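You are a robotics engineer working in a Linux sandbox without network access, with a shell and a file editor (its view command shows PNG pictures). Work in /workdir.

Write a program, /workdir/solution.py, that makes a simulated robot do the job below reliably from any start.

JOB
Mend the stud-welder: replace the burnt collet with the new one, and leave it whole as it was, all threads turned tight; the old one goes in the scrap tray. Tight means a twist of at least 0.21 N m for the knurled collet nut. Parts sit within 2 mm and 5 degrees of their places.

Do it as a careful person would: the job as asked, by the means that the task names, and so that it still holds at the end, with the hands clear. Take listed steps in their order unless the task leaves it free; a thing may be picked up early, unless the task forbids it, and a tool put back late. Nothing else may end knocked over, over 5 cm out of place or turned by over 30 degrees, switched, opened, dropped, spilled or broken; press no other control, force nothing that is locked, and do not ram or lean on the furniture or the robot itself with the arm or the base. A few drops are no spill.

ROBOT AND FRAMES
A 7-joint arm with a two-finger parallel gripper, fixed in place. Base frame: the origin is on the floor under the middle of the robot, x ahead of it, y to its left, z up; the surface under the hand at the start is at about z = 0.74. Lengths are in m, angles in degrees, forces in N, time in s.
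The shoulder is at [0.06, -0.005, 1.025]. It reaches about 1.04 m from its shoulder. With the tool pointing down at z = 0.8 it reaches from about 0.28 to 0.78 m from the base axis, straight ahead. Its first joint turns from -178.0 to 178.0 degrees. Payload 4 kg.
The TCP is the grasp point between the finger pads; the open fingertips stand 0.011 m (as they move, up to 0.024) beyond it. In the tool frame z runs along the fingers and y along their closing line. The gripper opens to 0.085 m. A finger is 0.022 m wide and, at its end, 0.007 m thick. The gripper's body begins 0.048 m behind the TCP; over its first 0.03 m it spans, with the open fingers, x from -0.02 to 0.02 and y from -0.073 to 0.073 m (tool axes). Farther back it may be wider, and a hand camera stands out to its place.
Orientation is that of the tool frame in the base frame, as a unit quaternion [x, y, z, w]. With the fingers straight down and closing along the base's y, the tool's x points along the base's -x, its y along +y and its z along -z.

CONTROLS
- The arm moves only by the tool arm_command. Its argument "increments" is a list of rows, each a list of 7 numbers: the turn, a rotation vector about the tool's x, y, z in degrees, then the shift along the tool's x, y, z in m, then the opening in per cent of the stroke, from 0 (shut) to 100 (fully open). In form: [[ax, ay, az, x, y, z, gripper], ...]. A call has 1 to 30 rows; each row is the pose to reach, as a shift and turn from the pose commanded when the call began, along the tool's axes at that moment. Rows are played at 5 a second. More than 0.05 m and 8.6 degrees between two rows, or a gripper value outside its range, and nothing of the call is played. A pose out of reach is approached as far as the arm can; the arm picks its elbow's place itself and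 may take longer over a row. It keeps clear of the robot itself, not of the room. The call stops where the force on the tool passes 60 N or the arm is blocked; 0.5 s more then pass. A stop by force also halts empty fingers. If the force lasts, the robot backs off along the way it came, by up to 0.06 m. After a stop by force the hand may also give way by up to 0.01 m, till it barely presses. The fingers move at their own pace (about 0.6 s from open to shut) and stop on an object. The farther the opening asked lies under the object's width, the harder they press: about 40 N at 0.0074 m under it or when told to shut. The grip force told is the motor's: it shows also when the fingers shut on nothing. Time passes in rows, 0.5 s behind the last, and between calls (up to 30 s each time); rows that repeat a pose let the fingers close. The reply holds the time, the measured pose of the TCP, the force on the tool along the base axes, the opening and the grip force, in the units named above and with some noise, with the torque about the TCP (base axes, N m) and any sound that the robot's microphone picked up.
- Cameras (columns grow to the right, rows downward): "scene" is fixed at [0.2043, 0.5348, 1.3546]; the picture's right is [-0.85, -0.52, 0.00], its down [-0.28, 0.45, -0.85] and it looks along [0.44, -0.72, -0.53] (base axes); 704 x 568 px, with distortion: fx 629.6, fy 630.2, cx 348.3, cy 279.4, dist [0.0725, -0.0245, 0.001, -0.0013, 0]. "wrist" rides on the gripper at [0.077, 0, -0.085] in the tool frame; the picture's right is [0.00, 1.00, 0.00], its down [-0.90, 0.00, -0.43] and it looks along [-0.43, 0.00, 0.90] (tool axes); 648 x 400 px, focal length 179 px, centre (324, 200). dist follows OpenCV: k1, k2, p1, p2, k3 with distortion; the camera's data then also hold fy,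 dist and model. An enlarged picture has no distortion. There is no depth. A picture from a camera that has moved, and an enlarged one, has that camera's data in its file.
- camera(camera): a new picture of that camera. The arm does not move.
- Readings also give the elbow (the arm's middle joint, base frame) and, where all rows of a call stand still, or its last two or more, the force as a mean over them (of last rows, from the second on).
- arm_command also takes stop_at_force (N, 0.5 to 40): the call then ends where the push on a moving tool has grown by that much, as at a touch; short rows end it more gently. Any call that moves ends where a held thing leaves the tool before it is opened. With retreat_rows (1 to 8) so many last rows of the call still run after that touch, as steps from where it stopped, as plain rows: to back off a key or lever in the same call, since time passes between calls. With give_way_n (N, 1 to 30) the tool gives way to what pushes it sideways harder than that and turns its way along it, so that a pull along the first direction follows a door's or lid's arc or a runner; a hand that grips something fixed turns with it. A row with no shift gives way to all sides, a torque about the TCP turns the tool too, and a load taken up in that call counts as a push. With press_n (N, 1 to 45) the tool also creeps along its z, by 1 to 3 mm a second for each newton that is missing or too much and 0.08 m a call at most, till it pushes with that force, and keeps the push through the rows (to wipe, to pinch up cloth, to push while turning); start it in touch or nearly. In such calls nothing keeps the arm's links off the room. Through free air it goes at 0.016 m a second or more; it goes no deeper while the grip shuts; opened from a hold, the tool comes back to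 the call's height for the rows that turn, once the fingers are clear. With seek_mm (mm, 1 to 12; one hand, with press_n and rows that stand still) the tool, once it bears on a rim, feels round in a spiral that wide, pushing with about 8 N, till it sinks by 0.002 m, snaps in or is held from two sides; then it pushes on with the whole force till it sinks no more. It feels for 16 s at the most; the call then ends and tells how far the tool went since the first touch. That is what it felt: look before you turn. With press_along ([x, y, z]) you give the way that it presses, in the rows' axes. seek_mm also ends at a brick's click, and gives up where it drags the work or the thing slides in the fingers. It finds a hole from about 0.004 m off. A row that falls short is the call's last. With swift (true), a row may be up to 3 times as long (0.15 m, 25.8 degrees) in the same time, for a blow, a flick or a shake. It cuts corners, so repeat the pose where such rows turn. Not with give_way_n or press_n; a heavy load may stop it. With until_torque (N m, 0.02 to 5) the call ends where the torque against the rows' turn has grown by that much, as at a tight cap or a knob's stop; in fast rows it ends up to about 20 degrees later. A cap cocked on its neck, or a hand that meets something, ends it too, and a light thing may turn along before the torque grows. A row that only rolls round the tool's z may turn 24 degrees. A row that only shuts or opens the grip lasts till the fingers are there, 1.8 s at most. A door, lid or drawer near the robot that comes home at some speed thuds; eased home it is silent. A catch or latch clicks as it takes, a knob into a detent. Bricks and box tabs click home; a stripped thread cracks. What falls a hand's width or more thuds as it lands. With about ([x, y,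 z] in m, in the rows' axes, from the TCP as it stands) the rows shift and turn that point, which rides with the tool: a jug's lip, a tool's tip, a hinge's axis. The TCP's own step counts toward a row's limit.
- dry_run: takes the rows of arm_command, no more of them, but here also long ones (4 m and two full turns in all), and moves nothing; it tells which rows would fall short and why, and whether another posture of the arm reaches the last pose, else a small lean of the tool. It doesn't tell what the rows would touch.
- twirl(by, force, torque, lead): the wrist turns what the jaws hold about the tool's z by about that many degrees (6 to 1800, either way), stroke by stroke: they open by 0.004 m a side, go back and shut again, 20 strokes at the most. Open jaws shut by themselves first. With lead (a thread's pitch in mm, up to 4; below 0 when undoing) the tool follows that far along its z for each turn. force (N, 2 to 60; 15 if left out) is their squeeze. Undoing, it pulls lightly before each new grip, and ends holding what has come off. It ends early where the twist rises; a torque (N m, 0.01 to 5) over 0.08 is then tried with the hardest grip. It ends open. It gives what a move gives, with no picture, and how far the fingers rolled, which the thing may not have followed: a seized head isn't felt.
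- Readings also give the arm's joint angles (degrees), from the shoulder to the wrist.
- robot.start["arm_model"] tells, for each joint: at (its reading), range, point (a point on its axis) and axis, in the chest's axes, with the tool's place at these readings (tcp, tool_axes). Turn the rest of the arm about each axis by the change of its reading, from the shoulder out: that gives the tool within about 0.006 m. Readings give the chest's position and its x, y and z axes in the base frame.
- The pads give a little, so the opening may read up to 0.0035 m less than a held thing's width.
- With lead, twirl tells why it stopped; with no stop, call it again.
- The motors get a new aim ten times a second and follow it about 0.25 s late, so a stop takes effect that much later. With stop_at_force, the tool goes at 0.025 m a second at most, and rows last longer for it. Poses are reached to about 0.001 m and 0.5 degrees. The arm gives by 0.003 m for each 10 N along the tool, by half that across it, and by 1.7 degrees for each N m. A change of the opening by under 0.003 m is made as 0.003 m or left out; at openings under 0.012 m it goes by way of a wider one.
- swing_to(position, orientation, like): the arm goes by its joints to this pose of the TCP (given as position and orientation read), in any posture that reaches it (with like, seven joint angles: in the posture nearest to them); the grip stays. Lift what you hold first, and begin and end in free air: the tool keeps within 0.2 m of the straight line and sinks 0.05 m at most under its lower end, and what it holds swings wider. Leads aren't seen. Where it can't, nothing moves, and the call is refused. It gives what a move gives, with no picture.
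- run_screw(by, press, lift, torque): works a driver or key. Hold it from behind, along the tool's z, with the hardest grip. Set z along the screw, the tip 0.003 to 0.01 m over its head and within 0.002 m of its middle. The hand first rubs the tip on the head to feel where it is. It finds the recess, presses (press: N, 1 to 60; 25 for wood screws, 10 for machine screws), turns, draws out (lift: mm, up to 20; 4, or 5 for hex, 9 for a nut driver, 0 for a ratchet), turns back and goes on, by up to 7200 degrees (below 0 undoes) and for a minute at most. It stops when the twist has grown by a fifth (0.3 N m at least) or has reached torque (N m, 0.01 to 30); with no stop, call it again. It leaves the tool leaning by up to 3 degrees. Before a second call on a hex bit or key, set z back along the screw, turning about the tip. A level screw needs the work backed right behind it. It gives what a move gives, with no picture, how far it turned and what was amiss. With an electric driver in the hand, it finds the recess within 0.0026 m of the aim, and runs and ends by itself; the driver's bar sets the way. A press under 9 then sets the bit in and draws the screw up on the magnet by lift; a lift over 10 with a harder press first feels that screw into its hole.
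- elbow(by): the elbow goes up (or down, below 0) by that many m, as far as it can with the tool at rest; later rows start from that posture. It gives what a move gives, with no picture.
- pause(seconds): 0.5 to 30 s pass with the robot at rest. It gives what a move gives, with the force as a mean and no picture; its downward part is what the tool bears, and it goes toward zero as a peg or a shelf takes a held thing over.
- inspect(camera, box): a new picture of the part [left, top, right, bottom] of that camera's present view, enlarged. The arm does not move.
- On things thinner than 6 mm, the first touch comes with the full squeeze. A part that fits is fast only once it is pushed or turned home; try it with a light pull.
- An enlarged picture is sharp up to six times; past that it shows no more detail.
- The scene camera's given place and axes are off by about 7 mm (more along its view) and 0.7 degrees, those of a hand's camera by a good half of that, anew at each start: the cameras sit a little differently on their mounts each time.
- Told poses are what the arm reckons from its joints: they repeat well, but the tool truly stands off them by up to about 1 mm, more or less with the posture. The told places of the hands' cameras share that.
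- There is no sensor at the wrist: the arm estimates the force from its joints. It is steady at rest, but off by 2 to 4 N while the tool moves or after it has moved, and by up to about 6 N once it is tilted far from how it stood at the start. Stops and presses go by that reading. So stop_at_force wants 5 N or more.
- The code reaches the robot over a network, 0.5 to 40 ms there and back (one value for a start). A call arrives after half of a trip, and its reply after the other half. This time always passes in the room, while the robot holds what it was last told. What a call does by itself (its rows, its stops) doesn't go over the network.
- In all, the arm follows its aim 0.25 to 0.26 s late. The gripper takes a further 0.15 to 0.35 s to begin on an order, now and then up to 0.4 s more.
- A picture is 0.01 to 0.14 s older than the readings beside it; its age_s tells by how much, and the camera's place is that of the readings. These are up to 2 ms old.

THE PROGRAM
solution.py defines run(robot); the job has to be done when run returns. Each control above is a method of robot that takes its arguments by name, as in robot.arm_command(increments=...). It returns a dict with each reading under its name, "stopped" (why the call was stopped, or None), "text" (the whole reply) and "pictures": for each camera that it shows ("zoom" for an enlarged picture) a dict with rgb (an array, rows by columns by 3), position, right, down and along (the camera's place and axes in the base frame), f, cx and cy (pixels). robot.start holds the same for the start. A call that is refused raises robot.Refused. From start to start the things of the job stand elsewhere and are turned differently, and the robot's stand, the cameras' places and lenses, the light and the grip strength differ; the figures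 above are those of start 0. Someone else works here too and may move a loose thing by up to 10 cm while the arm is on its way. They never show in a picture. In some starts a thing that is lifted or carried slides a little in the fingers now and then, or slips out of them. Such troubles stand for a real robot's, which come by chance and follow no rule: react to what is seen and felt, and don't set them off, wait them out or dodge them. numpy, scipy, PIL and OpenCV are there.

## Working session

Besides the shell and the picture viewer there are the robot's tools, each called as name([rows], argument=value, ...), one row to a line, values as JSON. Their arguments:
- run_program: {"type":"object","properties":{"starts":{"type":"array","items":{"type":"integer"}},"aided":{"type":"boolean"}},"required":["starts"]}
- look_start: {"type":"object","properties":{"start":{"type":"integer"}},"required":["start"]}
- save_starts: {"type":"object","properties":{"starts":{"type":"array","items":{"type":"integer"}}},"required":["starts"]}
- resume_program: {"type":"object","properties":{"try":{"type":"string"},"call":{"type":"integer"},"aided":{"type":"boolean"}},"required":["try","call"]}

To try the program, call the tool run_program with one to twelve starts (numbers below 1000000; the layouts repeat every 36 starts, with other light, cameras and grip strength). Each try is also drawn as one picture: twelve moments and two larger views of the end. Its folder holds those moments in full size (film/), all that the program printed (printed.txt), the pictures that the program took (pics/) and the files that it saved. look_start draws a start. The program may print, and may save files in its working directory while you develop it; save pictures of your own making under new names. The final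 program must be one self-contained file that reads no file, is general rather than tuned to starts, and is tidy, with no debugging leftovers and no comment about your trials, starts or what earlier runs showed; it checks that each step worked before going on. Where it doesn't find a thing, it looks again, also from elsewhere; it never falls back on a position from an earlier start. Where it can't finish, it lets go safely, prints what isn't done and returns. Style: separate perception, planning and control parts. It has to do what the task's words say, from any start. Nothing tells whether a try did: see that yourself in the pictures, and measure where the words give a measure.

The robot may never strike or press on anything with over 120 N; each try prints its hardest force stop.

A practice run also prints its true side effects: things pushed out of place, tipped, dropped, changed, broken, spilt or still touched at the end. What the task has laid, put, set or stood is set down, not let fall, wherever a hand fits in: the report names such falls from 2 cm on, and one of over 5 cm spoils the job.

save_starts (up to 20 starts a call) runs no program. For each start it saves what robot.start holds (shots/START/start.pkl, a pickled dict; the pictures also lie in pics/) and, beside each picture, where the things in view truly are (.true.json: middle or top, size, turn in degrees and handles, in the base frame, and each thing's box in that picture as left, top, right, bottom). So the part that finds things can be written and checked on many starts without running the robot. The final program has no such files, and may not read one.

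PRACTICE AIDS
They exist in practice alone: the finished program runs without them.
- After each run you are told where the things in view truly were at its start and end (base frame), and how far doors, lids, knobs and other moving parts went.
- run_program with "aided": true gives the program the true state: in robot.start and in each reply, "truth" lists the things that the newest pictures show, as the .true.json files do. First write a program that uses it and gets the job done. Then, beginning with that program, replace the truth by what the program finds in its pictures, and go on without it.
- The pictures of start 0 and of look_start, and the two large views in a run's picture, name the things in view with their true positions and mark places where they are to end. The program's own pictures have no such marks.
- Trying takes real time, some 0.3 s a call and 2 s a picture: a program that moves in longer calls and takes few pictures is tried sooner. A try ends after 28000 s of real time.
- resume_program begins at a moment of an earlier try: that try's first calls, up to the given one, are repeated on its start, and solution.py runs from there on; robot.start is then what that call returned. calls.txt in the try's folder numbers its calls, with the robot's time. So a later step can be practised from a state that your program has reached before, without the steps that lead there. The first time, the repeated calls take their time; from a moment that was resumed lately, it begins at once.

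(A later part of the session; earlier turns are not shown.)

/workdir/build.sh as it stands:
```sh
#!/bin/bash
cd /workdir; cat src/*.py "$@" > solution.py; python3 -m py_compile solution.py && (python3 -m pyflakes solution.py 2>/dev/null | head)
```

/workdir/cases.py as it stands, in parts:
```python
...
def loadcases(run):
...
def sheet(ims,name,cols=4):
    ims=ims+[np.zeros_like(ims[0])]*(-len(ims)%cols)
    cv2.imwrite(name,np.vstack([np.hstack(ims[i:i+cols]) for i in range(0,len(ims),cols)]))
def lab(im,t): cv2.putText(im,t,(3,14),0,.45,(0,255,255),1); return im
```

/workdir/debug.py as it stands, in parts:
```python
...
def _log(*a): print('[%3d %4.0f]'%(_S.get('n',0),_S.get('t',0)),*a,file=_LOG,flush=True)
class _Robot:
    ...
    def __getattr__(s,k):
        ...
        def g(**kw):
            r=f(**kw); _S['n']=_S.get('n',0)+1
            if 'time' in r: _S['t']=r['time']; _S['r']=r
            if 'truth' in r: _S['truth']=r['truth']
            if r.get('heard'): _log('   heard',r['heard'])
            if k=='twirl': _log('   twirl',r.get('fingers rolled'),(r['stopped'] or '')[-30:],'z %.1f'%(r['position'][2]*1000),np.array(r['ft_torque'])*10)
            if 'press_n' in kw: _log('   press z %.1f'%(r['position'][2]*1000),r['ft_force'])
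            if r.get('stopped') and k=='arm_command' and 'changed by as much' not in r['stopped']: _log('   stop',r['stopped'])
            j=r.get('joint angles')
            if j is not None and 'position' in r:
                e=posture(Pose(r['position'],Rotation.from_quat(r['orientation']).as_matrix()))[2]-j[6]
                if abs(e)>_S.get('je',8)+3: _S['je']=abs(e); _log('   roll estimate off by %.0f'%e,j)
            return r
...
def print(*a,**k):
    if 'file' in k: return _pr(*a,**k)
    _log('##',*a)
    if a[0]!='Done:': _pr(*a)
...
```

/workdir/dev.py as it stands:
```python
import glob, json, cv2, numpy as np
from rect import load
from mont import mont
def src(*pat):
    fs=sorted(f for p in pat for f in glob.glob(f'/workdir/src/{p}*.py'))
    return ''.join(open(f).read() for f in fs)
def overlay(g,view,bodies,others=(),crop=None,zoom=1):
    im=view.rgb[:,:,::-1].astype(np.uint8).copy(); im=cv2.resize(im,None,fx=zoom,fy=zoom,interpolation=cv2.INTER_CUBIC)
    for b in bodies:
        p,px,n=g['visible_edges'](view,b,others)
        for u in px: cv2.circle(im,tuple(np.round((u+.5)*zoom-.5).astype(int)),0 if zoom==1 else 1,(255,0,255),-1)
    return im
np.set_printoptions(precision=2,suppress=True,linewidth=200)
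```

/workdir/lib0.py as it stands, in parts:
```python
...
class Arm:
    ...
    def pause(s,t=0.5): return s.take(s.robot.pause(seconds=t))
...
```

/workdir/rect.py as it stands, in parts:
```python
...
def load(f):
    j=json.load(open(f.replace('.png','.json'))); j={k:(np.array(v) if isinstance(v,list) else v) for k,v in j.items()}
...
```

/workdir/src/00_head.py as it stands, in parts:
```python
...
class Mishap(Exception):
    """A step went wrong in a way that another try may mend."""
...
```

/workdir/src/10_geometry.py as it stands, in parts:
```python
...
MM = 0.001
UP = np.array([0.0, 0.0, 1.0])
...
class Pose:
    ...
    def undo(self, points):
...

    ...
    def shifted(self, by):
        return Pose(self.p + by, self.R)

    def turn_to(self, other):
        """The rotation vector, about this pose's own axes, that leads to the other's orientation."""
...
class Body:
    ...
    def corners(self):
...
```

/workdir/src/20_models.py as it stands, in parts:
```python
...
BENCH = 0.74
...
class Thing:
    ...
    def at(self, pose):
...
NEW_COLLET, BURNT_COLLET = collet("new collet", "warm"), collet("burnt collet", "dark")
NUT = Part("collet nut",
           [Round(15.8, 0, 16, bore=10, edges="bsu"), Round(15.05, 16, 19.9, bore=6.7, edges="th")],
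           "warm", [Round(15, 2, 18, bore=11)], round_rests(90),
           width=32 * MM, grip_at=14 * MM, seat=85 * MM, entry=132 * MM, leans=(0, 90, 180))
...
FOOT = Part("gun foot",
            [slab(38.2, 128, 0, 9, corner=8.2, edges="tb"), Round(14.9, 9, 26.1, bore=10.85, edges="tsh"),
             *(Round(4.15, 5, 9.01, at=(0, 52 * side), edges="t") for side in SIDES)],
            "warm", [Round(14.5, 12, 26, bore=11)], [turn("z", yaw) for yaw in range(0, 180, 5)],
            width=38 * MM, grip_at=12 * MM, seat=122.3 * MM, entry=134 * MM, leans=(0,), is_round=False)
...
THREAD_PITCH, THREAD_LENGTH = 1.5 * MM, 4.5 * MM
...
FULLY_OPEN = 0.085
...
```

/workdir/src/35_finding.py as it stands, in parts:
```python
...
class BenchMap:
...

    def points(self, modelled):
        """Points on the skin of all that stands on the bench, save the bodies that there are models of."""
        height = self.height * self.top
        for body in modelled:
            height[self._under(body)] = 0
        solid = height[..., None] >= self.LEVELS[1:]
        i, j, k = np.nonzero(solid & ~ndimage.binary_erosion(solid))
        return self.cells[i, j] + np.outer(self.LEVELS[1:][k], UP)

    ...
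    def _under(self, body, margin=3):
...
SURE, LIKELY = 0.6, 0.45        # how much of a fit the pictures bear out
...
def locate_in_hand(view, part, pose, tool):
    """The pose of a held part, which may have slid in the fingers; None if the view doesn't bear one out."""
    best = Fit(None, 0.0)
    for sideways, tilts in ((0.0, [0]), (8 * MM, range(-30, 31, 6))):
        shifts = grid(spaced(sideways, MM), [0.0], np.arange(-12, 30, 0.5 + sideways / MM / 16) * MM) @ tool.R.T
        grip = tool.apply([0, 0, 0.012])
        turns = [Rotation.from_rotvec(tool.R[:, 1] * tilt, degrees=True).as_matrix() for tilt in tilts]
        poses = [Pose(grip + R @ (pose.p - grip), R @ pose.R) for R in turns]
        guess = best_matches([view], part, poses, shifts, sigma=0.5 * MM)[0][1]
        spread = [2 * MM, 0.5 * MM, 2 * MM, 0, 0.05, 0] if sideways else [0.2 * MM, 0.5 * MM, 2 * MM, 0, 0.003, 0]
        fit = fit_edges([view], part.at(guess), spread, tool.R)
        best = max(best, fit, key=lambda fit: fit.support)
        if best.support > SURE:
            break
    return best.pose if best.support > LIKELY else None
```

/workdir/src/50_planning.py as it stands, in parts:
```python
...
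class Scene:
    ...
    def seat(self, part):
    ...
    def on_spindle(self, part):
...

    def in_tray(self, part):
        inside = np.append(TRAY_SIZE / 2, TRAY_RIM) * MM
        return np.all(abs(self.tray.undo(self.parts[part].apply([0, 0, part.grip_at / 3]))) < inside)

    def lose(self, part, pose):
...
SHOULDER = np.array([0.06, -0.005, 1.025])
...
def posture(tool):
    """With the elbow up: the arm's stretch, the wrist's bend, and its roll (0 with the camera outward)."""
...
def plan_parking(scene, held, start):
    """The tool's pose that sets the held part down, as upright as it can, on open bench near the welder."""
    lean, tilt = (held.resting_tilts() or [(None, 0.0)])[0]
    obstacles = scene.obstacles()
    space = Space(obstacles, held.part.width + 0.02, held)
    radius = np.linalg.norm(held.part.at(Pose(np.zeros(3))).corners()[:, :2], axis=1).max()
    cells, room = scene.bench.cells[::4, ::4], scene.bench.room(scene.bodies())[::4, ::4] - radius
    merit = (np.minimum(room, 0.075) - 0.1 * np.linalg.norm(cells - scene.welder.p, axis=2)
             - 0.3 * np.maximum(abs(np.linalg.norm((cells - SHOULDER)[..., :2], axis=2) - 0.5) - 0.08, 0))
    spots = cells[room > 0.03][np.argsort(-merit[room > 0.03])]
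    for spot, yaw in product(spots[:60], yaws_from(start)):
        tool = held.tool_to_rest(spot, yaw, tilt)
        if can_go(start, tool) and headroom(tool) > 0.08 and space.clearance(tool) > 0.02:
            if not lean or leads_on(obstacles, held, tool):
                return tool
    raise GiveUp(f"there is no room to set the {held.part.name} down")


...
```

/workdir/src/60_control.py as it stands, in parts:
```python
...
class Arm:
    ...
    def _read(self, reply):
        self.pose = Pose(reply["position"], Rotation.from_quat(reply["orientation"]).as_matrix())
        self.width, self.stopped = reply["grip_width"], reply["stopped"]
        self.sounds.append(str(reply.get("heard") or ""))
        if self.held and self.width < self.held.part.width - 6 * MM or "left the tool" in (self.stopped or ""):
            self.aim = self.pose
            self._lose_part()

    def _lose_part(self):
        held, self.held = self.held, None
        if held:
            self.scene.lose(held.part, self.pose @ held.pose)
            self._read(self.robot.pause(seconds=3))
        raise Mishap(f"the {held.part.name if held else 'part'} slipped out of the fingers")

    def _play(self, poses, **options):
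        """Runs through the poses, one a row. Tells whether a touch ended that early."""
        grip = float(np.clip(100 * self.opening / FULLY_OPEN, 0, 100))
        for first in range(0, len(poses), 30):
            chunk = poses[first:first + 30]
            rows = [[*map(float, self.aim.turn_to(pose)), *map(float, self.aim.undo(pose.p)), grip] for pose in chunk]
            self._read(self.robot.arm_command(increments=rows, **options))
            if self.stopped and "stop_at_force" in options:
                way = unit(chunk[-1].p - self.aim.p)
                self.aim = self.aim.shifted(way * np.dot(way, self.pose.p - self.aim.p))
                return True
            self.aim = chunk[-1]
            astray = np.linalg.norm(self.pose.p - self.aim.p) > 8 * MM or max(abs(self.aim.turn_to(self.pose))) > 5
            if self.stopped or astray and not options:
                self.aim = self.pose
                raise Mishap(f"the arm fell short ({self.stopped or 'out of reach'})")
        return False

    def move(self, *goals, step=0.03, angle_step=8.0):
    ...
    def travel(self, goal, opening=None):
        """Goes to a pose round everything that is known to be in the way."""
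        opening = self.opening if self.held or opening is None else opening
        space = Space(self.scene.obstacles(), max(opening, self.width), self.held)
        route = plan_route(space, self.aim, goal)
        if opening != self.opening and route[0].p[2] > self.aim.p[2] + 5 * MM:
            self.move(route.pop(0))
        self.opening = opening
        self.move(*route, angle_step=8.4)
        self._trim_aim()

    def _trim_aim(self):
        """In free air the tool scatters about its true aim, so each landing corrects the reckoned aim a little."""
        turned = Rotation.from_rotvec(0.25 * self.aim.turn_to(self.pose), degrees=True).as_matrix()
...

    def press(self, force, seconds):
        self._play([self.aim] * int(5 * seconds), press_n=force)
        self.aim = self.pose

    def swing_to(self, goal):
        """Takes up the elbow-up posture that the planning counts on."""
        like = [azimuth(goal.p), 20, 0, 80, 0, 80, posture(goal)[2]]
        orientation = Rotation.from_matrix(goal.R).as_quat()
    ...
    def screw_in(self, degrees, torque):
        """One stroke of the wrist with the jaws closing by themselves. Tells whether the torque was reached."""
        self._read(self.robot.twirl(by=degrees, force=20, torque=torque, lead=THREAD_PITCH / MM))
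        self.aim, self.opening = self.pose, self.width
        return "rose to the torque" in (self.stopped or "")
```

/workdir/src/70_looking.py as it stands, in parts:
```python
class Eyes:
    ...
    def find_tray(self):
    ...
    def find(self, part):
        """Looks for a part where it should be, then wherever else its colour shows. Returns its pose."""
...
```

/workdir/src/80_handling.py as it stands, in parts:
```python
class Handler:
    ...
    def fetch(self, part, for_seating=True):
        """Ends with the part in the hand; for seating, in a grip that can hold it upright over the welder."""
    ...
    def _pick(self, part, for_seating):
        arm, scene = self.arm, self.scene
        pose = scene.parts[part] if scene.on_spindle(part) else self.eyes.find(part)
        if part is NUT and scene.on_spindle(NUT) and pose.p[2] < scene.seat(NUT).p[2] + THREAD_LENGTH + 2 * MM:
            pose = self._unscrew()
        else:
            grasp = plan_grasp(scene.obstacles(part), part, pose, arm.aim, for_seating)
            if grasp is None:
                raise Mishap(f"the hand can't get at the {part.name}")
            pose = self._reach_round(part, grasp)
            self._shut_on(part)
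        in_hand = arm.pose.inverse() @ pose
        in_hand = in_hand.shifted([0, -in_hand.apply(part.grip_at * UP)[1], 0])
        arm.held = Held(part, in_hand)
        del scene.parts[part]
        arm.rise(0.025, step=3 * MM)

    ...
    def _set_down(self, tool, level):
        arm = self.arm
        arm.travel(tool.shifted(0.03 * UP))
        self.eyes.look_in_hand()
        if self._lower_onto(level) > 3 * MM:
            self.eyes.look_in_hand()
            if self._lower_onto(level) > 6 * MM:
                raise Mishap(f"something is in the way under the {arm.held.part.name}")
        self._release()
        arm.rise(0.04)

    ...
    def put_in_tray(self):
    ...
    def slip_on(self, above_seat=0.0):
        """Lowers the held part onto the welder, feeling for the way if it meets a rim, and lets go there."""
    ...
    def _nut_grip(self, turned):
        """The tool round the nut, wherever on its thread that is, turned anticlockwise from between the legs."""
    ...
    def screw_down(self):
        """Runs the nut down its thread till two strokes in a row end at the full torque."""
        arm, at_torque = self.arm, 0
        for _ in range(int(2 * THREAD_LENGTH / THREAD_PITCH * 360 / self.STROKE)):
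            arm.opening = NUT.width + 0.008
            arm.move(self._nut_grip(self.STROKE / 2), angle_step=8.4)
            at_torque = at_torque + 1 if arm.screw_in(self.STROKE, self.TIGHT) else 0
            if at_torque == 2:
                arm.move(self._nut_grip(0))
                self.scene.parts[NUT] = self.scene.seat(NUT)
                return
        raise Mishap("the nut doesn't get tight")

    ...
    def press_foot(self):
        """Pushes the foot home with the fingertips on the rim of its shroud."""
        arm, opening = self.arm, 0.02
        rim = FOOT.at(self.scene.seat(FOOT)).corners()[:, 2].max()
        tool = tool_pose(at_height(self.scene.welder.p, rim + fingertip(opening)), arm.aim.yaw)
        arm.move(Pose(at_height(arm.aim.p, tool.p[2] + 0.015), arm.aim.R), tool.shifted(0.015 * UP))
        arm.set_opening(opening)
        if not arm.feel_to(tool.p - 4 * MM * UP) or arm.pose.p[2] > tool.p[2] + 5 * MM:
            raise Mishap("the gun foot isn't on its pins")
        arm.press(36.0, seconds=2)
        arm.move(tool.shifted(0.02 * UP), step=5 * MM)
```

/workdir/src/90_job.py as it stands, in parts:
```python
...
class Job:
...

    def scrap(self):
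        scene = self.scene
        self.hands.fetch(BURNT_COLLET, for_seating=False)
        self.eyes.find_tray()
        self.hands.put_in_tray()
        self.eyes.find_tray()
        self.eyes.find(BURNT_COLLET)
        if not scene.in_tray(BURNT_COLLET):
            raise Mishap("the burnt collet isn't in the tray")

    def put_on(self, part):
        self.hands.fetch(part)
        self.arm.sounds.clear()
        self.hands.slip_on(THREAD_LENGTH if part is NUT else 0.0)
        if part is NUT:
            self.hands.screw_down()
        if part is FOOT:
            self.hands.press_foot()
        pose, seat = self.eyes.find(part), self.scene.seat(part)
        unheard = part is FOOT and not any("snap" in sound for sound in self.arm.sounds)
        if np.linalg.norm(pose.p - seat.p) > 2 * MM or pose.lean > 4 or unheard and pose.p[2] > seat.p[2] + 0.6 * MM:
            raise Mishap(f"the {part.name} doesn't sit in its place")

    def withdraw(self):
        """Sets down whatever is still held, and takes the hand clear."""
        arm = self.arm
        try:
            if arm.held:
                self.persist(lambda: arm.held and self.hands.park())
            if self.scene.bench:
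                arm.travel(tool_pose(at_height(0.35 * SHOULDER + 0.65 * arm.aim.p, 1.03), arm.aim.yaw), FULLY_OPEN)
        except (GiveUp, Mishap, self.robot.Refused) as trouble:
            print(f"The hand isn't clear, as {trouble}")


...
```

View /workdir/v/a.png

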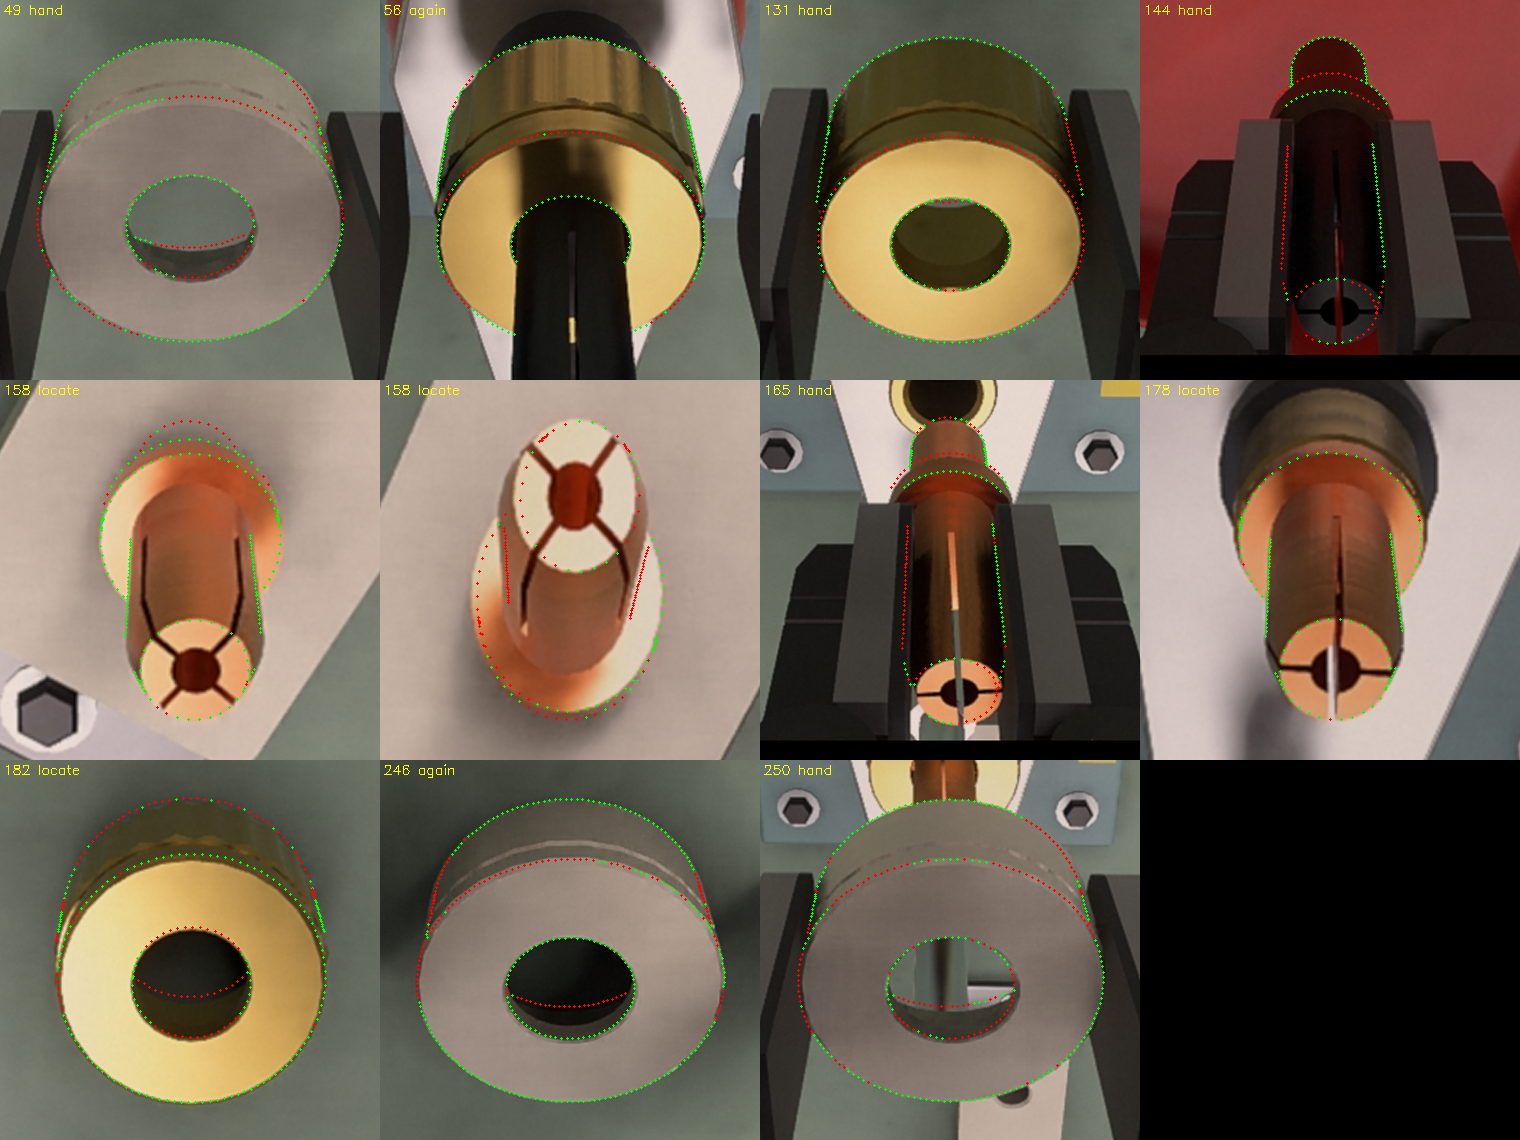

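```bash
cd /workdir && python3 - <<'E'
import re
def sub(f,a,b,n=1):
    s=open(f).read(); assert s.count(a)>=1,(f,a); open(f,'w').write(s.replace(a,b,n))
f='src/60_control.py'
sub(f,'''        self.width, self.stopped = reply["grip_width"], reply["stopped"]
''','''        self.width, self.stopped, self.joints = reply["grip_width"], reply["stopped"] or "", reply["joint angles"]
''')
sub(f,'''        if self.held and self.width < self.held.part.width - 6 * MM or "left the tool" in (self.stopped or ""):
            self.aim = self.pose
            self._lose_part()

    def _lose_part(self):
        held, self.held = self.held, None
        if held:
            self.scene.lose(held.part, self.pose @ held.pose)
            self._read(self.robot.pause(seconds=3))
        raise Mishap(f"the {held.part.name if held else 'part'} slipped out of the fingers")
''','''        if self.held and (self.width < self.held.part.width - 6 * MM or "left the tool" in self.stopped):
            self._lose_part()

    def _lose_part(self):
        held, self.held = self.held, None
        self.scene.lose(held.part, self.pose @ held.pose)
        self._read(self.robot.pause(seconds=3))
        self.aim = self.pose
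        raise Mishap(f"the {held.part.name} slipped out of the fingers")

    def _command(self, poses, **options):
        grip = float(np.clip(100 * self.opening / FULLY_OPEN, 0, 100))
        rows = [[*map(float, self.aim.turn_to(pose)), *map(float, self.aim.undo(pose.p)), grip] for pose in poses]
        self._read(self.robot.arm_command(increments=rows, **options))
''')
sub(f,'''        grip = float(np.clip(100 * self.opening / FULLY_OPEN, 0, 100))
        for first in range(0, len(poses), 30):
            chunk = poses[first:first + 30]
            rows = [[*map(float, self.aim.turn_to(pose)), *map(float, self.aim.undo(pose.p)), grip] for pose in chunk]
            self._read(self.robot.arm_command(increments=rows, **options))
''','''        for first in range(0, len(poses), 30):
            chunk = poses[first:first + 30]
            self._command(chunk, **options)
''')
sub(f,'''        self.move(*route, angle_step=8.4)
        self._trim_aim()
''','''        self.move(*route, angle_step=8.4)
        if abs(self.joints[6] - posture(self.aim)[2]) > 12:
            self._read(self.robot.elbow(by=0.2))
        self._trim_aim()
''')
sub(f,'''    def press(self, force, seconds):
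        self._play([self.aim] * int(5 * seconds), press_n=force)
        self.aim = self.pose
''','''    def press(self, force, seconds):
        """Pushes along the tool, and draws back into free air. The aim creeps on in a push, so it is read anew."""
        self._command([self.aim] * int(5 * seconds), press_n=force)
        self._command([self.aim.shifted(-back * self.aim.axis) for back in np.linspace(0.005, 0.03, 6)])
        self._read(self.robot.pause(seconds=0.5))
        self.aim = self.pose
''')
sub(f,'"rose to the torque" in (self.stopped or "")','"rose to the torque" in self.stopped')
f='src/80_handling.py'
sub(f,'''        arm.press(36.0, seconds=2)
        arm.move(tool.shifted(0.02 * UP), step=5 * MM)
''','''        arm.press(36.0, seconds=2)
''')
sub(f,'''                raise Mishap(f"something is in the way under''','''                self.scene.bench.block(arm.held.part.at(arm.pose @ arm.held.pose))
                raise Mishap(f"something is in the way under''')
f='src/35_finding.py'
sub(f,'''    def points(self, modelled):''','''    def block(self, body):
        """Takes in that a body has come to bear on something."""
        self.height[self._under(body)] = body.corners()[:, 2].min() - BENCH + self.LEVELS[1]

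    def points(self, modelled):''')
sub(f,'''        best = max(best, fit, key=lambda fit: fit.support)
        if best.support > SURE:
            break
    return best.pose if best.support > LIKELY else None
''','''        if fit.support > max(best.support + 0.15 * bool(sideways), LIKELY):
            best = fit
        if best.support > SURE:
            break
    return best.pose
''')
f='src/50_planning.py'
sub(f,'''    def in_tray(self, part):''','''    def is_seated(self, part, above=0.0, margin=3 * MM):
        """Whether a part is upright on the welder, no farther above its seat than given."""
        if not self.on_spindle(part):
            return False
        pose = self.parts[part]
        return pose.lean < 4 and -2 * MM < pose.p[2] - self.seat(part).p[2] < above + margin

    def in_tray(self, part):''')
sub(f,"- 0.3 * np.maximum(abs(np.linalg.norm((cells - SHOULDER)[..., :2], axis=2) - 0.5) - 0.08, 0))","- 0.4 * np.maximum(abs(np.linalg.norm((cells - SHOULDER)[..., :2], axis=2) - 0.53) - 0.07, 0))")
f='src/80_handling.py'
sub(f,"if part is NUT and scene.on_spindle(NUT) and pose.p[2] < scene.seat(NUT).p[2] + THREAD_LENGTH + 2 * MM:","if part is NUT and scene.is_seated(NUT, THREAD_LENGTH):")
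sub(f,'''        raise Mishap("the nut doesn't get tight")''','''        arm.move(self._nut_grip(0))
        self.scene.lose(NUT, self.scene.parts[NUT])
        raise Mishap("the nut doesn't get tight")''')
f='src/90_job.py'
s=open(f).read()
a=s.index('    def scrap(self):'); b=s.index('    def withdraw(self):')
s=s[:a]+'''    def scrap(self):
        scene = self.scene
        if not self.is_scrapped():
            self.hands.fetch(BURNT_COLLET, for_seating=False)
            self.eyes.find_tray()
            self.hands.put_in_tray()
            if not self.is_scrapped():
                raise Mishap("the burnt collet isn't in the tray")

    def is_scrapped(self):
        if self.arm.held or self.scene.on_spindle(BURNT_COLLET):
            return False
        self.eyes.find(BURNT_COLLET)
        self.eyes.find_tray()
        return self.scene.in_tray(BURNT_COLLET)

    def put_on(self, part):
        loose_at = THREAD_LENGTH if part is NUT else 0.0
        if not self.scene.is_seated(part, loose_at):
            self.hands.fetch(part)
            self.arm.sounds.clear()
            self.hands.slip_on(loose_at)
        if part is NUT:
            self.hands.screw_down()
        if part is FOOT:
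            self.hands.press_foot()
        self.eyes.find(part)
        unheard = part is FOOT and not any("snap" in sound for sound in self.arm.sounds)
        if not self.scene.is_seated(part, margin=(0.6 if unheard else 2) * MM):
            raise Mishap(f"the {part.name} doesn't sit in its place")

'''+s[b:]
s=s.replace("    def scrap(self):\n        scene = self.scene\n","    def scrap(self):\n")
open(f,'w').write(s)
sub('debug.py',"            if 'press_n' in kw","            if k=='elbow': _log('   elbow',r['joint angles'],(np.array(r['position'])-_S['job'].arm.aim.p)*1000)\n            if 'press_n' in kw")
E
./build.sh debug.py
```

```text
(no output)
```

run_program(starts=[1,2,4,7,12,14], aided=true)

```text
start 1: the program ran to its end; ended at 654 s after 283 calls; force stops 0; side effects: none; picture: runs/023_start1/film.png
truly, at the start (base frame, m): new collet middle [0.543, -0.02, 0.767], turned 128.0 degrees; white spatter guard middle [0.64, -0.28, 0.841], turned -90.0 degrees; gun foot middle [0.64, -0.28, 0.876], turned -90.0 degrees; scrap top [0.64, 0.11, 0.744], turned -90.0 degrees
truly, at the end (base frame, m): new collet middle [0.64, -0.281, 0.845], turned 129.0 degrees; white spatter guard middle [0.64, -0.281, 0.841], turned -101.0 degrees; knurled collet nut middle [0.64, -0.28, 0.835], turned -156.0 degrees; gun foot middle [0.553, -0.281, 0.754], turned -90.0 degrees; burnt collet middle [0.642, 0.111, 0.771], turned -124.0 degrees; scrap top [0.64, 0.11, 0.744], turned -90.0 degrees
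Trying again, as the gun foot slipped out of the fingers
Trying again, as the hand can't get at the gun foot
Trying again, as the hand can't get at the gun foot
Trying again, as the hand can't get at the gun foot
Trying again, as the hand can't get at the gun foot
Stopping, as one step failed again and again. Not done: fit the gun foot

start 2: the program ran to its end; ended at 648 s after 276 calls; force stops 0; side effects: none; picture: runs/023_start2/film.png
truly, at the start (base frame, m): new collet middle [0.59, -0.224, 0.767], turned 152.0 degrees; white spatter guard middle [0.69, -0.23, 0.841], turned -90.0 degrees; gun foot middle [0.69, -0.23, 0.876], turned -90.0 degrees; scrap top [0.69, 0.16, 0.744], turned -90.0 degrees; scrap tray middle [0.69, 0.16, 0.752], turned -90.0 degrees
truly, at the end (base frame, m): new collet middle [0.69, -0.23, 0.845], turned 152.0 degrees; white spatter guard middle [0.69, -0.23, 0.841], turned -105.0 degrees; gun foot middle [0.69, -0.23, 0.876], turned -90.0 degrees; burnt collet middle [0.689, 0.161, 0.771], turned -75.0 degrees; scrap top [0.69, 0.16, 0.744], turned -90.0 degrees
Trying again, as the collet nut is no longer where it was

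start 4: the program ran to its end; ended at 465 s after 224 calls; force stops 0; side effects: sg nut is still touched; picture: runs/023_start4/film.png
truly, at the start (base frame, m): new collet middle [0.572, 0.003, 0.767], turned -33.0 degrees; white spatter guard middle [0.64, -0.08, 0.841], turned -90.0 degrees; gun foot middle [0.64, -0.08, 0.876], turned -90.0 degrees; scrap top [0.64, 0.31, 0.744], turned -90.0 degrees
truly, at the end (base frame, m): new collet middle [0.64, -0.081, 0.845], turned -138.0 degrees; white spatter guard middle [0.48, -0.181, 0.748], turned -98.0 degrees; knurled collet nut middle [0.539, 0.209, 0.775], turned 155.0 degrees; gun foot middle [0.58, -0.301, 0.754], turned -90.0 degrees; burnt collet middle [0.641, 0.309, 0.771], turned -92.0 degrees; scrap top [0.64, 0.31, 0.744], turned -90.0 degrees; scrap tray middle [0.64, 0.31, 0.752], turned -90.0 degrees
Trying again, as the collet nut slipped out of the fingers
Trying again, as the collet nut slipped out of the fingers
Stopping, as there is no room to set the collet nut down. Not done: screw the collet nut on tight; fit the spatter guard; fit the gun foot
The hand isn't clear, as there is no room to set the collet nut down

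start 7: the program ran to its end; ended at 384 s after 182 calls; force stops 0; side effects: none; picture: runs/023_start7/film.png
truly, at the start (base frame, m): new collet middle [0.826, -0.182, 0.767], turned -147.0 degrees; white spatter guard middle [0.64, -0.23, 0.841], turned -90.0 degrees; knurled collet nut middle [0.64, -0.23, 0.835], turned -90.0 degrees; gun foot middle [0.64, -0.23, 0.876], turned -90.0 degrees; scrap top [0.64, 0.16, 0.744], turned -90.0 degrees
truly, at the end (base frame, m): new collet middle [0.826, -0.182, 0.767], turned -147.0 degrees; white spatter guard middle [0.5, -0.091, 0.748], turned -90.0 degrees; knurled collet nut middle [0.54, -0.391, 0.75], turned -124.0 degrees; gun foot middle [0.44, -0.27, 0.754], turned -90.0 degrees; burnt collet middle [0.641, 0.163, 0.771], turned -104.0 degrees; scrap top [0.64, 0.16, 0.744], turned -90.0 degrees; scrap tray middle [0.64, 0.16, 0.752], turned -90.0 degrees
Trying again, as the arm fell short (out of reach)
Trying again, as the arm fell short (out of reach)
Trying again, as the arm fell short (out of reach)
Trying again, as the arm fell short (out of reach)
Trying again, as the arm fell short (out of reach)
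Stopping, as one step failed again and again. Not done: fit the new collet; screw the collet nut on tight; fit the spatter guard; fit the gun foot

start 12: the program ran to its end; ended at 652 s after 278 calls; force stops 0; side effects: none; picture: runs/023_start12/film.png
truly, at the start (base frame, m): new collet middle [0.44, -0.67, 0.767], turned -60.0 degrees; white spatter guard middle [0.255, -0.58, 0.841], turned -135.0 degrees; knurled collet nut middle [0.255, -0.58, 0.835], turned -135.0 degrees; gun foot middle [0.255, -0.58, 0.876], turned -135.0 degrees; scrap top [0.53, -0.304, 0.744], turned -135.0 degrees; scrap tray middle [0.53, -0.304, 0.752], turned -135.0 degrees
truly, at the end (base frame, m): new collet middle [0.255, -0.58, 0.845], turned -179.0 degrees; white spatter guard middle [0.255, -0.58, 0.841], turned 90.0 degrees; knurled collet nut middle [0.255, -0.58, 0.835], turned 49.0 degrees; gun foot middle [0.255, -0.58, 0.876], turned -135.0 degrees; burnt collet middle [0.53, -0.305, 0.771], turned -93.0 degrees; scrap top [0.53, -0.304, 0.744], turned -135.0 degrees

start 14: the program ran to its end; ended at 655 s after 278 calls; force stops 0; side effects: none; picture: runs/023_start14/film.png
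truly, at the start (base frame, m): new collet middle [0.55, 0.128, 0.771], turned 130.0 degrees; white spatter guard middle [0.59, -0.13, 0.841], turned -90.0 degrees; knurled collet nut middle [0.59, -0.13, 0.835], turned -90.0 degrees; gun foot middle [0.59, -0.13, 0.876], turned -90.0 degrees; scrap top [0.59, 0.26, 0.744], turned -90.0 degrees
truly, at the end (base frame, m): new collet middle [0.59, -0.13, 0.845], turned 100.0 degrees; white spatter guard middle [0.59, -0.13, 0.841], turned -75.0 degrees; knurled collet nut middle [0.59, -0.13, 0.835], turned -12.0 degrees; gun foot middle [0.59, -0.13, 0.876], turned -90.0 degrees; burnt collet middle [0.591, 0.26, 0.771], turned -94.0 degrees; scrap top [0.59, 0.26, 0.744], turned -90.0 degrees
```

```bash
cd /workdir; echo == 1; tail -32 runs/023_start1/log.txt | cut -c1-200; echo == 4; grep -A60 'Done: fit the new' runs/023_start4/log.txt | cut -c1-200; echo == 7; grep -A14 'Done: put the burnt' runs/023_start7/log.txt | cut -c1-200; grep -h -E 'elbow|roll est' runs/023_*/log.txt | cut -c1-150 | head -30
```

```text
== 1
[228  538]    elbow [-4.6, 38.4, 16.4, 103.4, -15.6, 40.5, -60.3] [-0.7 -0.6  0.5]
[229  542]    roll estimate off by -17 [-5.7, 42.9, 14.6, 104.5, -17.5, 34.9, -58.7]
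[230  542] locate_again spatter guard moved [-0.1  0.2  0. ] err [-0.3  0.9 -0.3] tilt 0 [0.74] 
[234  551] locate_in_hand spatter guard slid [-0.2 -0.1 -0.5] turned [-0.1 -0.   0. ] err [0.6 0.9 0.4] tilt 0 [0.61] 
[234  551] look_in_hand welder [ 640.1 -279.9  740. ] lean 0.0 yaw 0.1 [0.88] 
[236  557] _lower_onto gap -0.0 F [-0.5, -0.6, 1.8] off [-0.1  0.2  0. ] 
[242  564] locate spatter guard near [ 639.9 -279.8  844.5] -> [ 639.6 -280.1  832.6] lean 0.0 yaw 0.1 err [-0.4  0.9 -0.4] tilt 0 [0.9, 0.9] 
[242  564] ## Done: fit the spatter guard
[244  569]    elbow [-22.2, 35.6, 20.1, 99.1, -15.5, 48.1, -46.7] [-0.1 -0.3  0.3]
[247  574] locate gun foot near [ 441.  -280.4  759.5] -> [ 440.1 -280.2  740.2] lean 0.0 yaw 0.0 err [ 0.1 -0.2 -0.2] tilt 0 [0.94, 0.94] 
[247  574] plan_grasp gun foot [ 440.1 -280.2  763.9] angles [90.  0.  0.] posture [471.8  34.9 125.9] open 0.057999999999999996 
[248  578]    roll estimate off by 22 [-54.0, 43.0, -27.6, 98.8, 26.9, 45.0, 103.6]
[249  579]    elbow [-41.7, 39.8, -8.1, 99.4, 8.1, 41.5, 119.6] [ 0.3 -0.2  0.4]
[251  583] locate_again gun foot moved [-0.1  0.3  0. ] err [ 0.   0.2 -0.2] tilt 0 [0.88] 
[254  591]    heard thud
[254  591]    stop stopped in row 12: the held thing left the tool; the commanded pose is now the measured one
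[255  595] ## Trying again, as the gun foot slipped out of the fingers
[264  612]    roll estimate off by -30 [-3.9, 54.5, 52.2, 75.9, -42.9, 69.7, -120.5]
[265  614]    elbow [-19.5, 47.1, 18.9, 75.0, -15.8, 60.3, -138.7] [ 0.  -0.3 -0. ]
[266  614] locate gun foot near [ 551.5 -281.4  759. ] -> [ 553.3 -280.7  739.9] lean 0.0 yaw -0.1 err [ 0.3  0.3 -0.5] tilt 0 max 0.93 of 9 (1.9s)
[266  614] plan_grasp gun foot None open None 
[266  614] ## Trying again, as the hand can't get at the gun foot
[271  626] locate gun foot near [ 553.3 -280.7  758.9] -> [ 553.3 -280.7  739.6] lean 0.0 yaw -0.1 err [ 0.3  0.3 -0.8] tilt 0 [0.91, 0.91] 
[271  626] plan_grasp gun foot None open None 
[271  626] ## Trying again, as the hand can't get at the gun foot
[276  637] locate gun foot near [ 553.3 -280.7  758.6] -> [ 553.3 -280.6  739.7] lean 0.0 yaw -0.1 err [ 0.3  0.4 -0.7] tilt 0 [0.92, 0.92] 
[276  637] plan_grasp gun foot None open None 
[276  637] ## Trying again, as the hand can't get at the gun foot
[281  648] locate gun foot near [ 553.3 -280.6  758.7] -> [ 553.3 -280.7  740. ] lean 0.0 yaw -0.1 err [ 0.3  0.3 -0.4] tilt 0 [0.94, 0.94] 
[281  648] plan_grasp gun foot None open None 
[281  648] ## Trying again, as the hand can't get at the gun foot
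[282  651] ## Stopping, as one step failed again and again. Not done: fit the gun foot
== 4
[174  356] ## Done: fit the new collet
[176  361]    elbow [28.1, 35.0, 17.1, 102.3, -13.8, 44.5, -78.4] [0.1 0.7 0.3]
[179  364]    elbow [40.1, 36.4, 17.3, 99.7, -14.3, 46.0, -90.1] [ 0.5 -0.1 -0.4]
[180  364] locate collet nut near [500.2 121.  749.1] -> [500.1 119.1 740.2] lean 0.0 yaw -0.0 err [-0.9 -0.9  0.2] tilt 0 max 0.63 of 13 (2.5s)
[180  364] plan_grasp collet nut [500.1 119.1 766.3] angles [-90.   0.   0.] posture [ 460.1   33.8 -105.8] open 0.052000000000000005 
[182  372]    elbow [18.4, 37.5, 5.0, 103.0, -4.6, 39.7, -101.0] [0.4 0.4 0.1]
[184  376] locate_again collet nut moved [-0.1  1.1  0. ] err [-1.   0.2  0.2] tilt 0 [0.65] 
[187  384]    heard thud
[187  384]    stop stopped in row 14: the held thing left the tool; the commanded pose is now the measured one
[188  388] ## Trying again, as the collet nut slipped out of the fingers
[193  398]    elbow [-13.0, 35.6, -17.7, 74.5, 10.8, 71.6, 53.4] [-0.   0.2  0.2]
[198  407]    elbow [34.4, 40.4, 17.5, 90.9, -14.7, 51.1, -78.0] [-0.5 -0.1  0.4]
[199  407] locate collet nut near [529.8 197.2 750. ] -> [531.  196.1 759.7] lean 178.9 yaw -180.0 err [-0.  -1.1 -0.2] tilt 180 [0.76, 0.59, 0.33, 0.33, 0.29] (1.0s)
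[199  407] plan_grasp collet nut [525.6 205.1 761.1] angles [-60. -62.   0.] posture [ 567.4   77.3 -151.1] open 0.052000000000000005 
[201  414]    elbow [64.6, 68.1, 14.8, 78.8, 42.0, 72.9, -142.6] [-0.4 -0.2  0. ]
[203  418] locate_again collet nut moved [0.2 1.2 0. ] err [ 0.2  0.1 -0.2] tilt 180 [0.7] 
[205  422] plan_grasp collet nut [499.3 133.8 761.6] angles [-89.6 -62.    0. ] posture [ 612.4   91.  -152.3] open 0.052000000000000005 
[205  422] plan_parking [499.4 107.5 765.4] angles [-90.1  28.9   0. ] posture [440.9  39.9 -43.3] 
[206  424]    stop stopped in row 6: the held thing left the tool; the commanded pose is now the measured one
[207  428] ## Trying again, as the collet nut slipped out of the fingers
[213  440]    elbow [7.2, 29.8, -18.8, 84.8, 10.0, 67.1, 53.2] [ 0.3 -0.2  0.3]
[218  448] locate collet nut near [537.2 213.6 750. ] -> [538.1 208.9 760.5] lean 179.6 yaw -180.0 err [ 0.1 -1.1  0.5] tilt 180 [0.74, 0.51, 0.29, 0.35, 0.29] (1.1s)
[218  448] plan_grasp collet nut [532.  205.5 766.8] angles [-150.   35.    0.] posture [340.8  25.8  -3.4] open 0.052000000000000005 (1.6s)
[220  457]    elbow [30.8, 37.4, 15.4, 131.9, -148.1, 27.5, -24.7] [-0.1  0.3  0.2]
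[222  461] locate_again collet nut moved [-1.   0.6  0. ] err [-0.9 -0.5  0.5] tilt 180 [0.59] 
[224  465] ## Stopping, as there is no room to set the collet nut down. Not done: screw the collet nut on tight; fit the spatter guard; fit the gun foot
[224  465] ## The hand isn't clear, as there is no room to set the collet nut down
== 7
[151  308] ## Done: put the burnt collet in the scrap tray
[155  319] locate new collet near [ 827.  -182.7  777.6] -> [ 826.7 -182.8  740.8] lean 0.0 yaw 0.0 err [ 0.7 -0.8  0.8] tilt 0 [0.88, 0.87] 
[155  319] plan_grasp new collet [ 824.3 -180.4  794.4] angles [135.  15.   0.] posture [720.8  70.3 142.3] open 0.032 
[156  323] ## Trying again, as the arm fell short (out of reach)
[161  333] locate new collet near [ 826.7 -182.8  777.8] -> [ 826.8 -182.6  741. ] lean 0.0 yaw 0.0 err [ 0.8 -0.6  1. ] tilt 0 [0.88, 0.85] 
[161  333] plan_grasp new collet [ 823.6 -183.5  794.6] angles [-165.   15.    0.] posture [ 717.8   68.4 -146.6] open 0.032 
[162  337] ## Trying again, as the arm fell short (out of reach)
[167  346] locate new collet near [ 826.8 -182.6  778. ] -> [ 827.  -182.5  740.2] lean 0.0 yaw 0.0 err [ 1.  -0.5  0.2] tilt 0 [0.83, 0.82] 
[167  346] plan_grasp new collet [ 824.6 -180.2  793.8] angles [135.  15.   0.] posture [721.   70.3 142.3] open 0.032 
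[168  350] ## Trying again, as the arm fell short (out of reach)
[173  359] locate new collet near [ 827.  -182.5  777.2] -> [ 827.2 -182.7  740.7] lean 0.0 yaw 0.0 err [ 1.2 -0.7  0.7] tilt 0 [0.83, 0.82] 
[173  359] plan_grasp new collet [ 824.  -183.5  794.2] angles [-165.   15.    0.] posture [ 718.2   68.5 -146.6] open 0.032 
[174  364] ## Trying again, as the arm fell short (out of reach)
[179  373] locate new collet near [ 827.2 -182.7  777.7] -> [ 827.1 -182.6  740.2] lean 0.0 yaw 0.0 err [ 1.1 -0.6  0.2] tilt 0 [0.82, 0.81] 
[179  373] plan_grasp new collet [ 824.7 -180.2  793.8] angles [135.  15.   0.] posture [721.1  70.4 142.3] open 0.032 
[  6   16]    roll estimate off by -13 [-58.5, 26.6, 36.5, 73.4, -15.7, 85.1, -76.5]
[ 33   66]    elbow [3.6, 35.5, 9.6, 93.3, -7.3, 51.6, -143.3] [-0.1  0.  -0. ]
[ 36   72]    elbow [-11.0, 34.9, -13.5, 96.0, 10.3, 50.4, -39.1] [-0.1  0.1 -0.7]
[228  538]    elbow [-4.6, 38.4, 16.4, 103.4, -15.6, 40.5, -60.3] [-0.7 -0.6  0.5]
[229  542]    roll estimate off by -17 [-5.7, 42.9, 14.6, 104.5, -17.5, 34.9, -58.7]
[244  569]    elbow [-22.2, 35.6, 20.1, 99.1, -15.5, 48.1, -46.7] [-0.1 -0.3  0.3]
[248  578]    roll estimate off by 22 [-54.0, 43.0, -27.6, 98.8, 26.9, 45.0, 103.6]
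[249  579]    elbow [-41.7, 39.8, -8.1, 99.4, 8.1, 41.5, 119.6] [ 0.3 -0.2  0.4]
[264  612]    roll estimate off by -30 [-3.9, 54.5, 52.2, 75.9, -42.9, 69.7, -120.5]
[265  614]    elbow [-19.5, 47.1, 18.9, 75.0, -15.8, 60.3, -138.7] [ 0.  -0.3 -0. ]
[  6   14]    roll estimate off by -13 [-58.1, 26.4, 36.7, 73.5, -15.3, 85.2, -76.6]
[ 24   44]    roll estimate off by -17 [-47.8, 40.9, 37.6, 67.1, -24.1, 79.3, -68.6]
[ 25   46]    elbow [-60.6, 38.1, 11.2, 66.3, -7.2, 76.2, -80.1] [0.  0.  0.5]
[136  288]    elbow [-62.9, 39.6, 15.5, 103.1, -15.8, 39.2, -47.3] [ 0.2 -0.1  0.1]
[171  357]    elbow [-58.8, 43.8, 10.7, 68.9, 7.2, 62.7, -71.5] [ 0.3 -0.5 -0.2]
[187  382]    elbow [-83.0, 35.7, -13.0, 101.2, 10.6, 44.4, 51.9] [-0.1 -0.1 -0.6]
[228  555]    elbow [-63.6, 46.7, 16.1, 59.7, -12.0, 75.0, -53.4] [-0.7 -0.4  0.2]
[254  608]    elbow [-77.8, 35.8, 18.9, 98.8, -15.1, 47.7, -16.7] [ 0.1  0.1 -0.8]
[257  612]    elbow [-84.3, 40.1, 10.1, 98.4, -9.9, 42.2, -35.2] [-0.3 -0.2  0.2]
[ 12   25]    roll estimate off by 14 [-31.6, 41.8, -30.5, 68.8, 20.5, 74.8, 108.9]
[ 13   27]    elbow [-15.7, 38.0, 1.2, 69.9, -0.8, 72.3, 123.5] [-1.1  0.1  0.2]
[ 19   35]    roll estimate off by -18 [13.2, 35.8, 36.1, 82.2, -21.6, 69.2, -7.7]
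[ 20   36]    elbow [9.9, 34.7, 30.2, 82.0, -18.0, 68.2, -10.6] [-0.5 -0.1 -0.1]
[ 23   41]    elbow [6.7, 29.9, 23.6, 82.6, -12.3, 69.9, -75.1] [-0.  -0.3  0.1]
[ 26   44]    elbow [-3.4, 39.7, 23.8, 71.3, -15.9, 72.2, -101.1] [-0.5 -0.6  0. ]
[ 35   74]    elbow [24.6, 36.9, 15.0, 91.3, -10.9, 53.3, -51.0] [ 0.4 -0.5  0.3]
[ 38   81]    elbow [5.4, 37.9, -12.3, 89.6, 9.4, 53.3, 84.1] [-0.1 -0.  -0.2]
[ 62  139]    roll estimate off by -22 [7.8, 43.9, 40.3, 79.0, -29.1, 67.7, -54.6]
[ 63  141]    elbow [-0.9, 40.7, 23.4, 78.6, -16.8, 64.1, -63.6] [ 0.7 -0.  -0.1]
[140  293]    elbow [10.2, 55.1, 12.0, 66.7, -11.5, 59.2, -87.3] [ 0.4 -0.4 -0.5]
```

View /workdir/runs/023_start1/film.png

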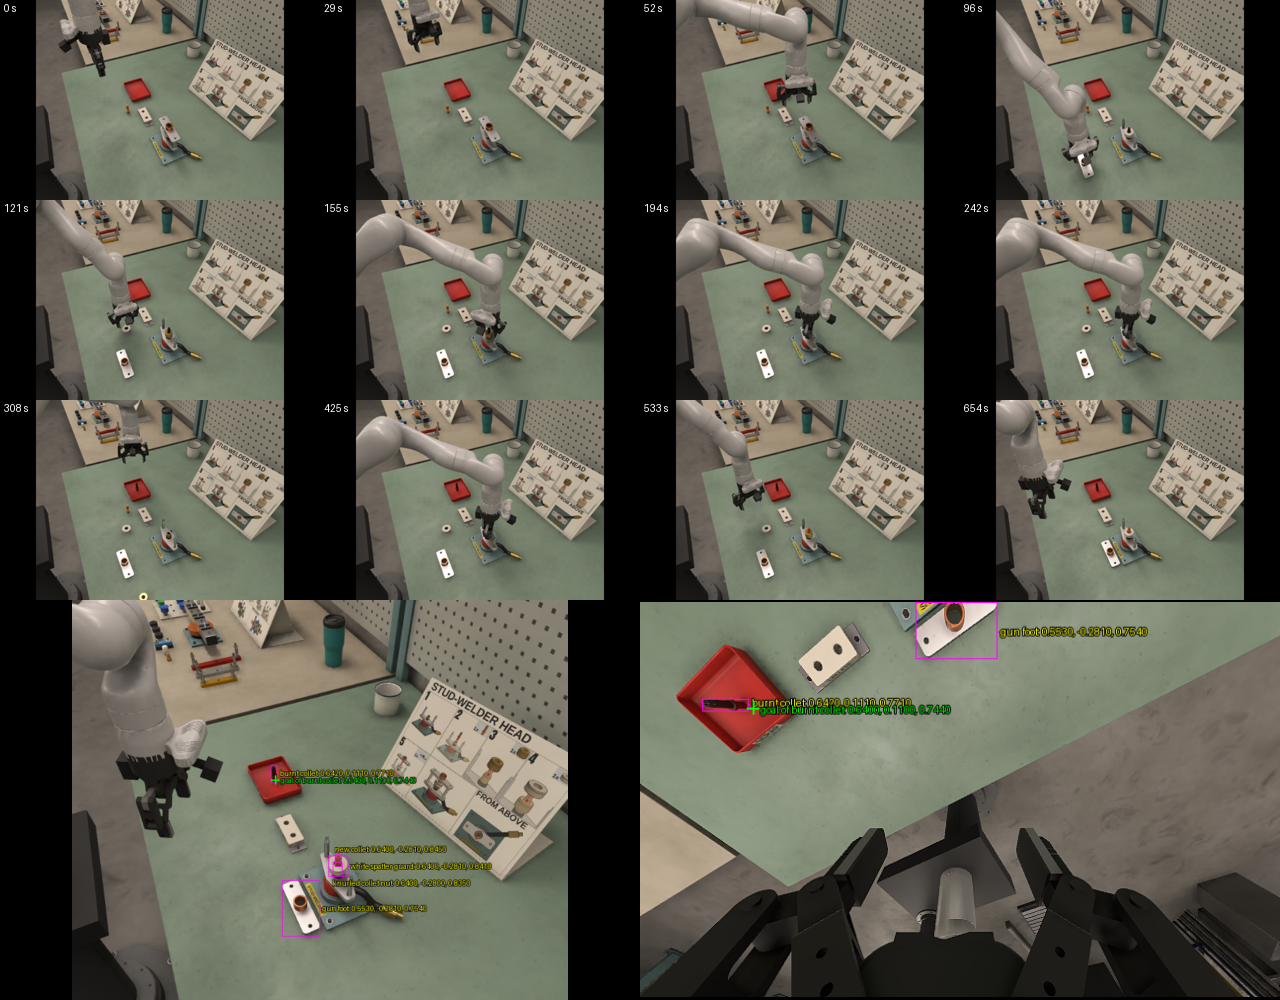

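```bash
cd /workdir && sed -n '155,159p' runs/023_start7/calls.txt | cut -c1-300; ls runs/023_start7 runs/023_start4/pics | head -20; python3 - <<'E'
import pickle
s=pickle.load(open('/workdir/shots/0/start.pkl','rb'))
for k,v in s['arm_model'].items(): print(k,v)
E
grep -l dry_run runs/*/calls.txt; grep -h -i 'dry\|short' runs/00*/printed.txt | cut -c1-400 | head -8
```

```text
155 319.2 s inspect
156 323.2 s arm_command
157 324.1 s arm_command
158 329.0 s arm_command
159 329.1 s inspect
runs/023_start4/pics:
000_scene.json
000_scene.png
000_wrist.json
000_wrist.png
004_wrist.json
004_wrist.png
007_wrist.json
007_wrist.png
009_wrist.json
009_wrist.png
012_wrist.json
012_wrist.png
014_wrist.json
014_wrist.png
018_zoom.json
018_zoom.png
020_zoom.json
020_zoom.png
023_zoom.json
at [-4.82, 12.89, 24.15, 83.28, -5.26, 84.95, -151.08]
range [[-175.0, 175.0], [-126.0, 126.0], [-175.0, 175.0], [2.0, 145.0], [-175.0, 175.0], [-117.0, 117.0], [-175.0, 175.0]]
point [[0.06, 0.0, -0.1284], [0.0595, -0.0054, 0.0], [0.1058, -0.0157, 0.2051], [0.1556, -0.014, 0.4096], [0.3404, -0.1088, 0.3906], [0.4328, -0.1596, 0.3813], [0.4329, -0.1594, 0.2138]]
axis [[0.0, 0.0, 1.0], [0.0841, 0.9965, 0.0], [-0.2223, 0.0188, -0.9748], [0.4741, 0.8757, -0.0913], [-0.8721, 0.4813, 0.0881], [0.4832, 0.8755, 0.0001], [0.0, -0.0001, 1.0]]
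slides [False, False, False, False, False, False, False]
tcp [0.4329, -0.1594, 0.0718]
tool_axes [[-1.0, -0.0004, 0.0], [-0.0004, 1.0, 0.0001], [0.0, 0.0001, -1.0]]
runs/013_start9/calls.txt
```

```bash
cd /workdir && rm -f v/*; python3 - <<'E'
exec(open('/workdir/cases.py').read())
D=loadcases('023_start4')
ims=[]
for c in D['cases']:
    if c['n']>195:
        for v in c['views']:
            im=cv2.resize(v.rgb[:,:,::-1].astype('u1'),(486,300)); ims.append(lab(im,f"{c['n']} {c['kind']}"))
sheet(ims,'v/a.png',3)
E
```

```text
(no output)
```

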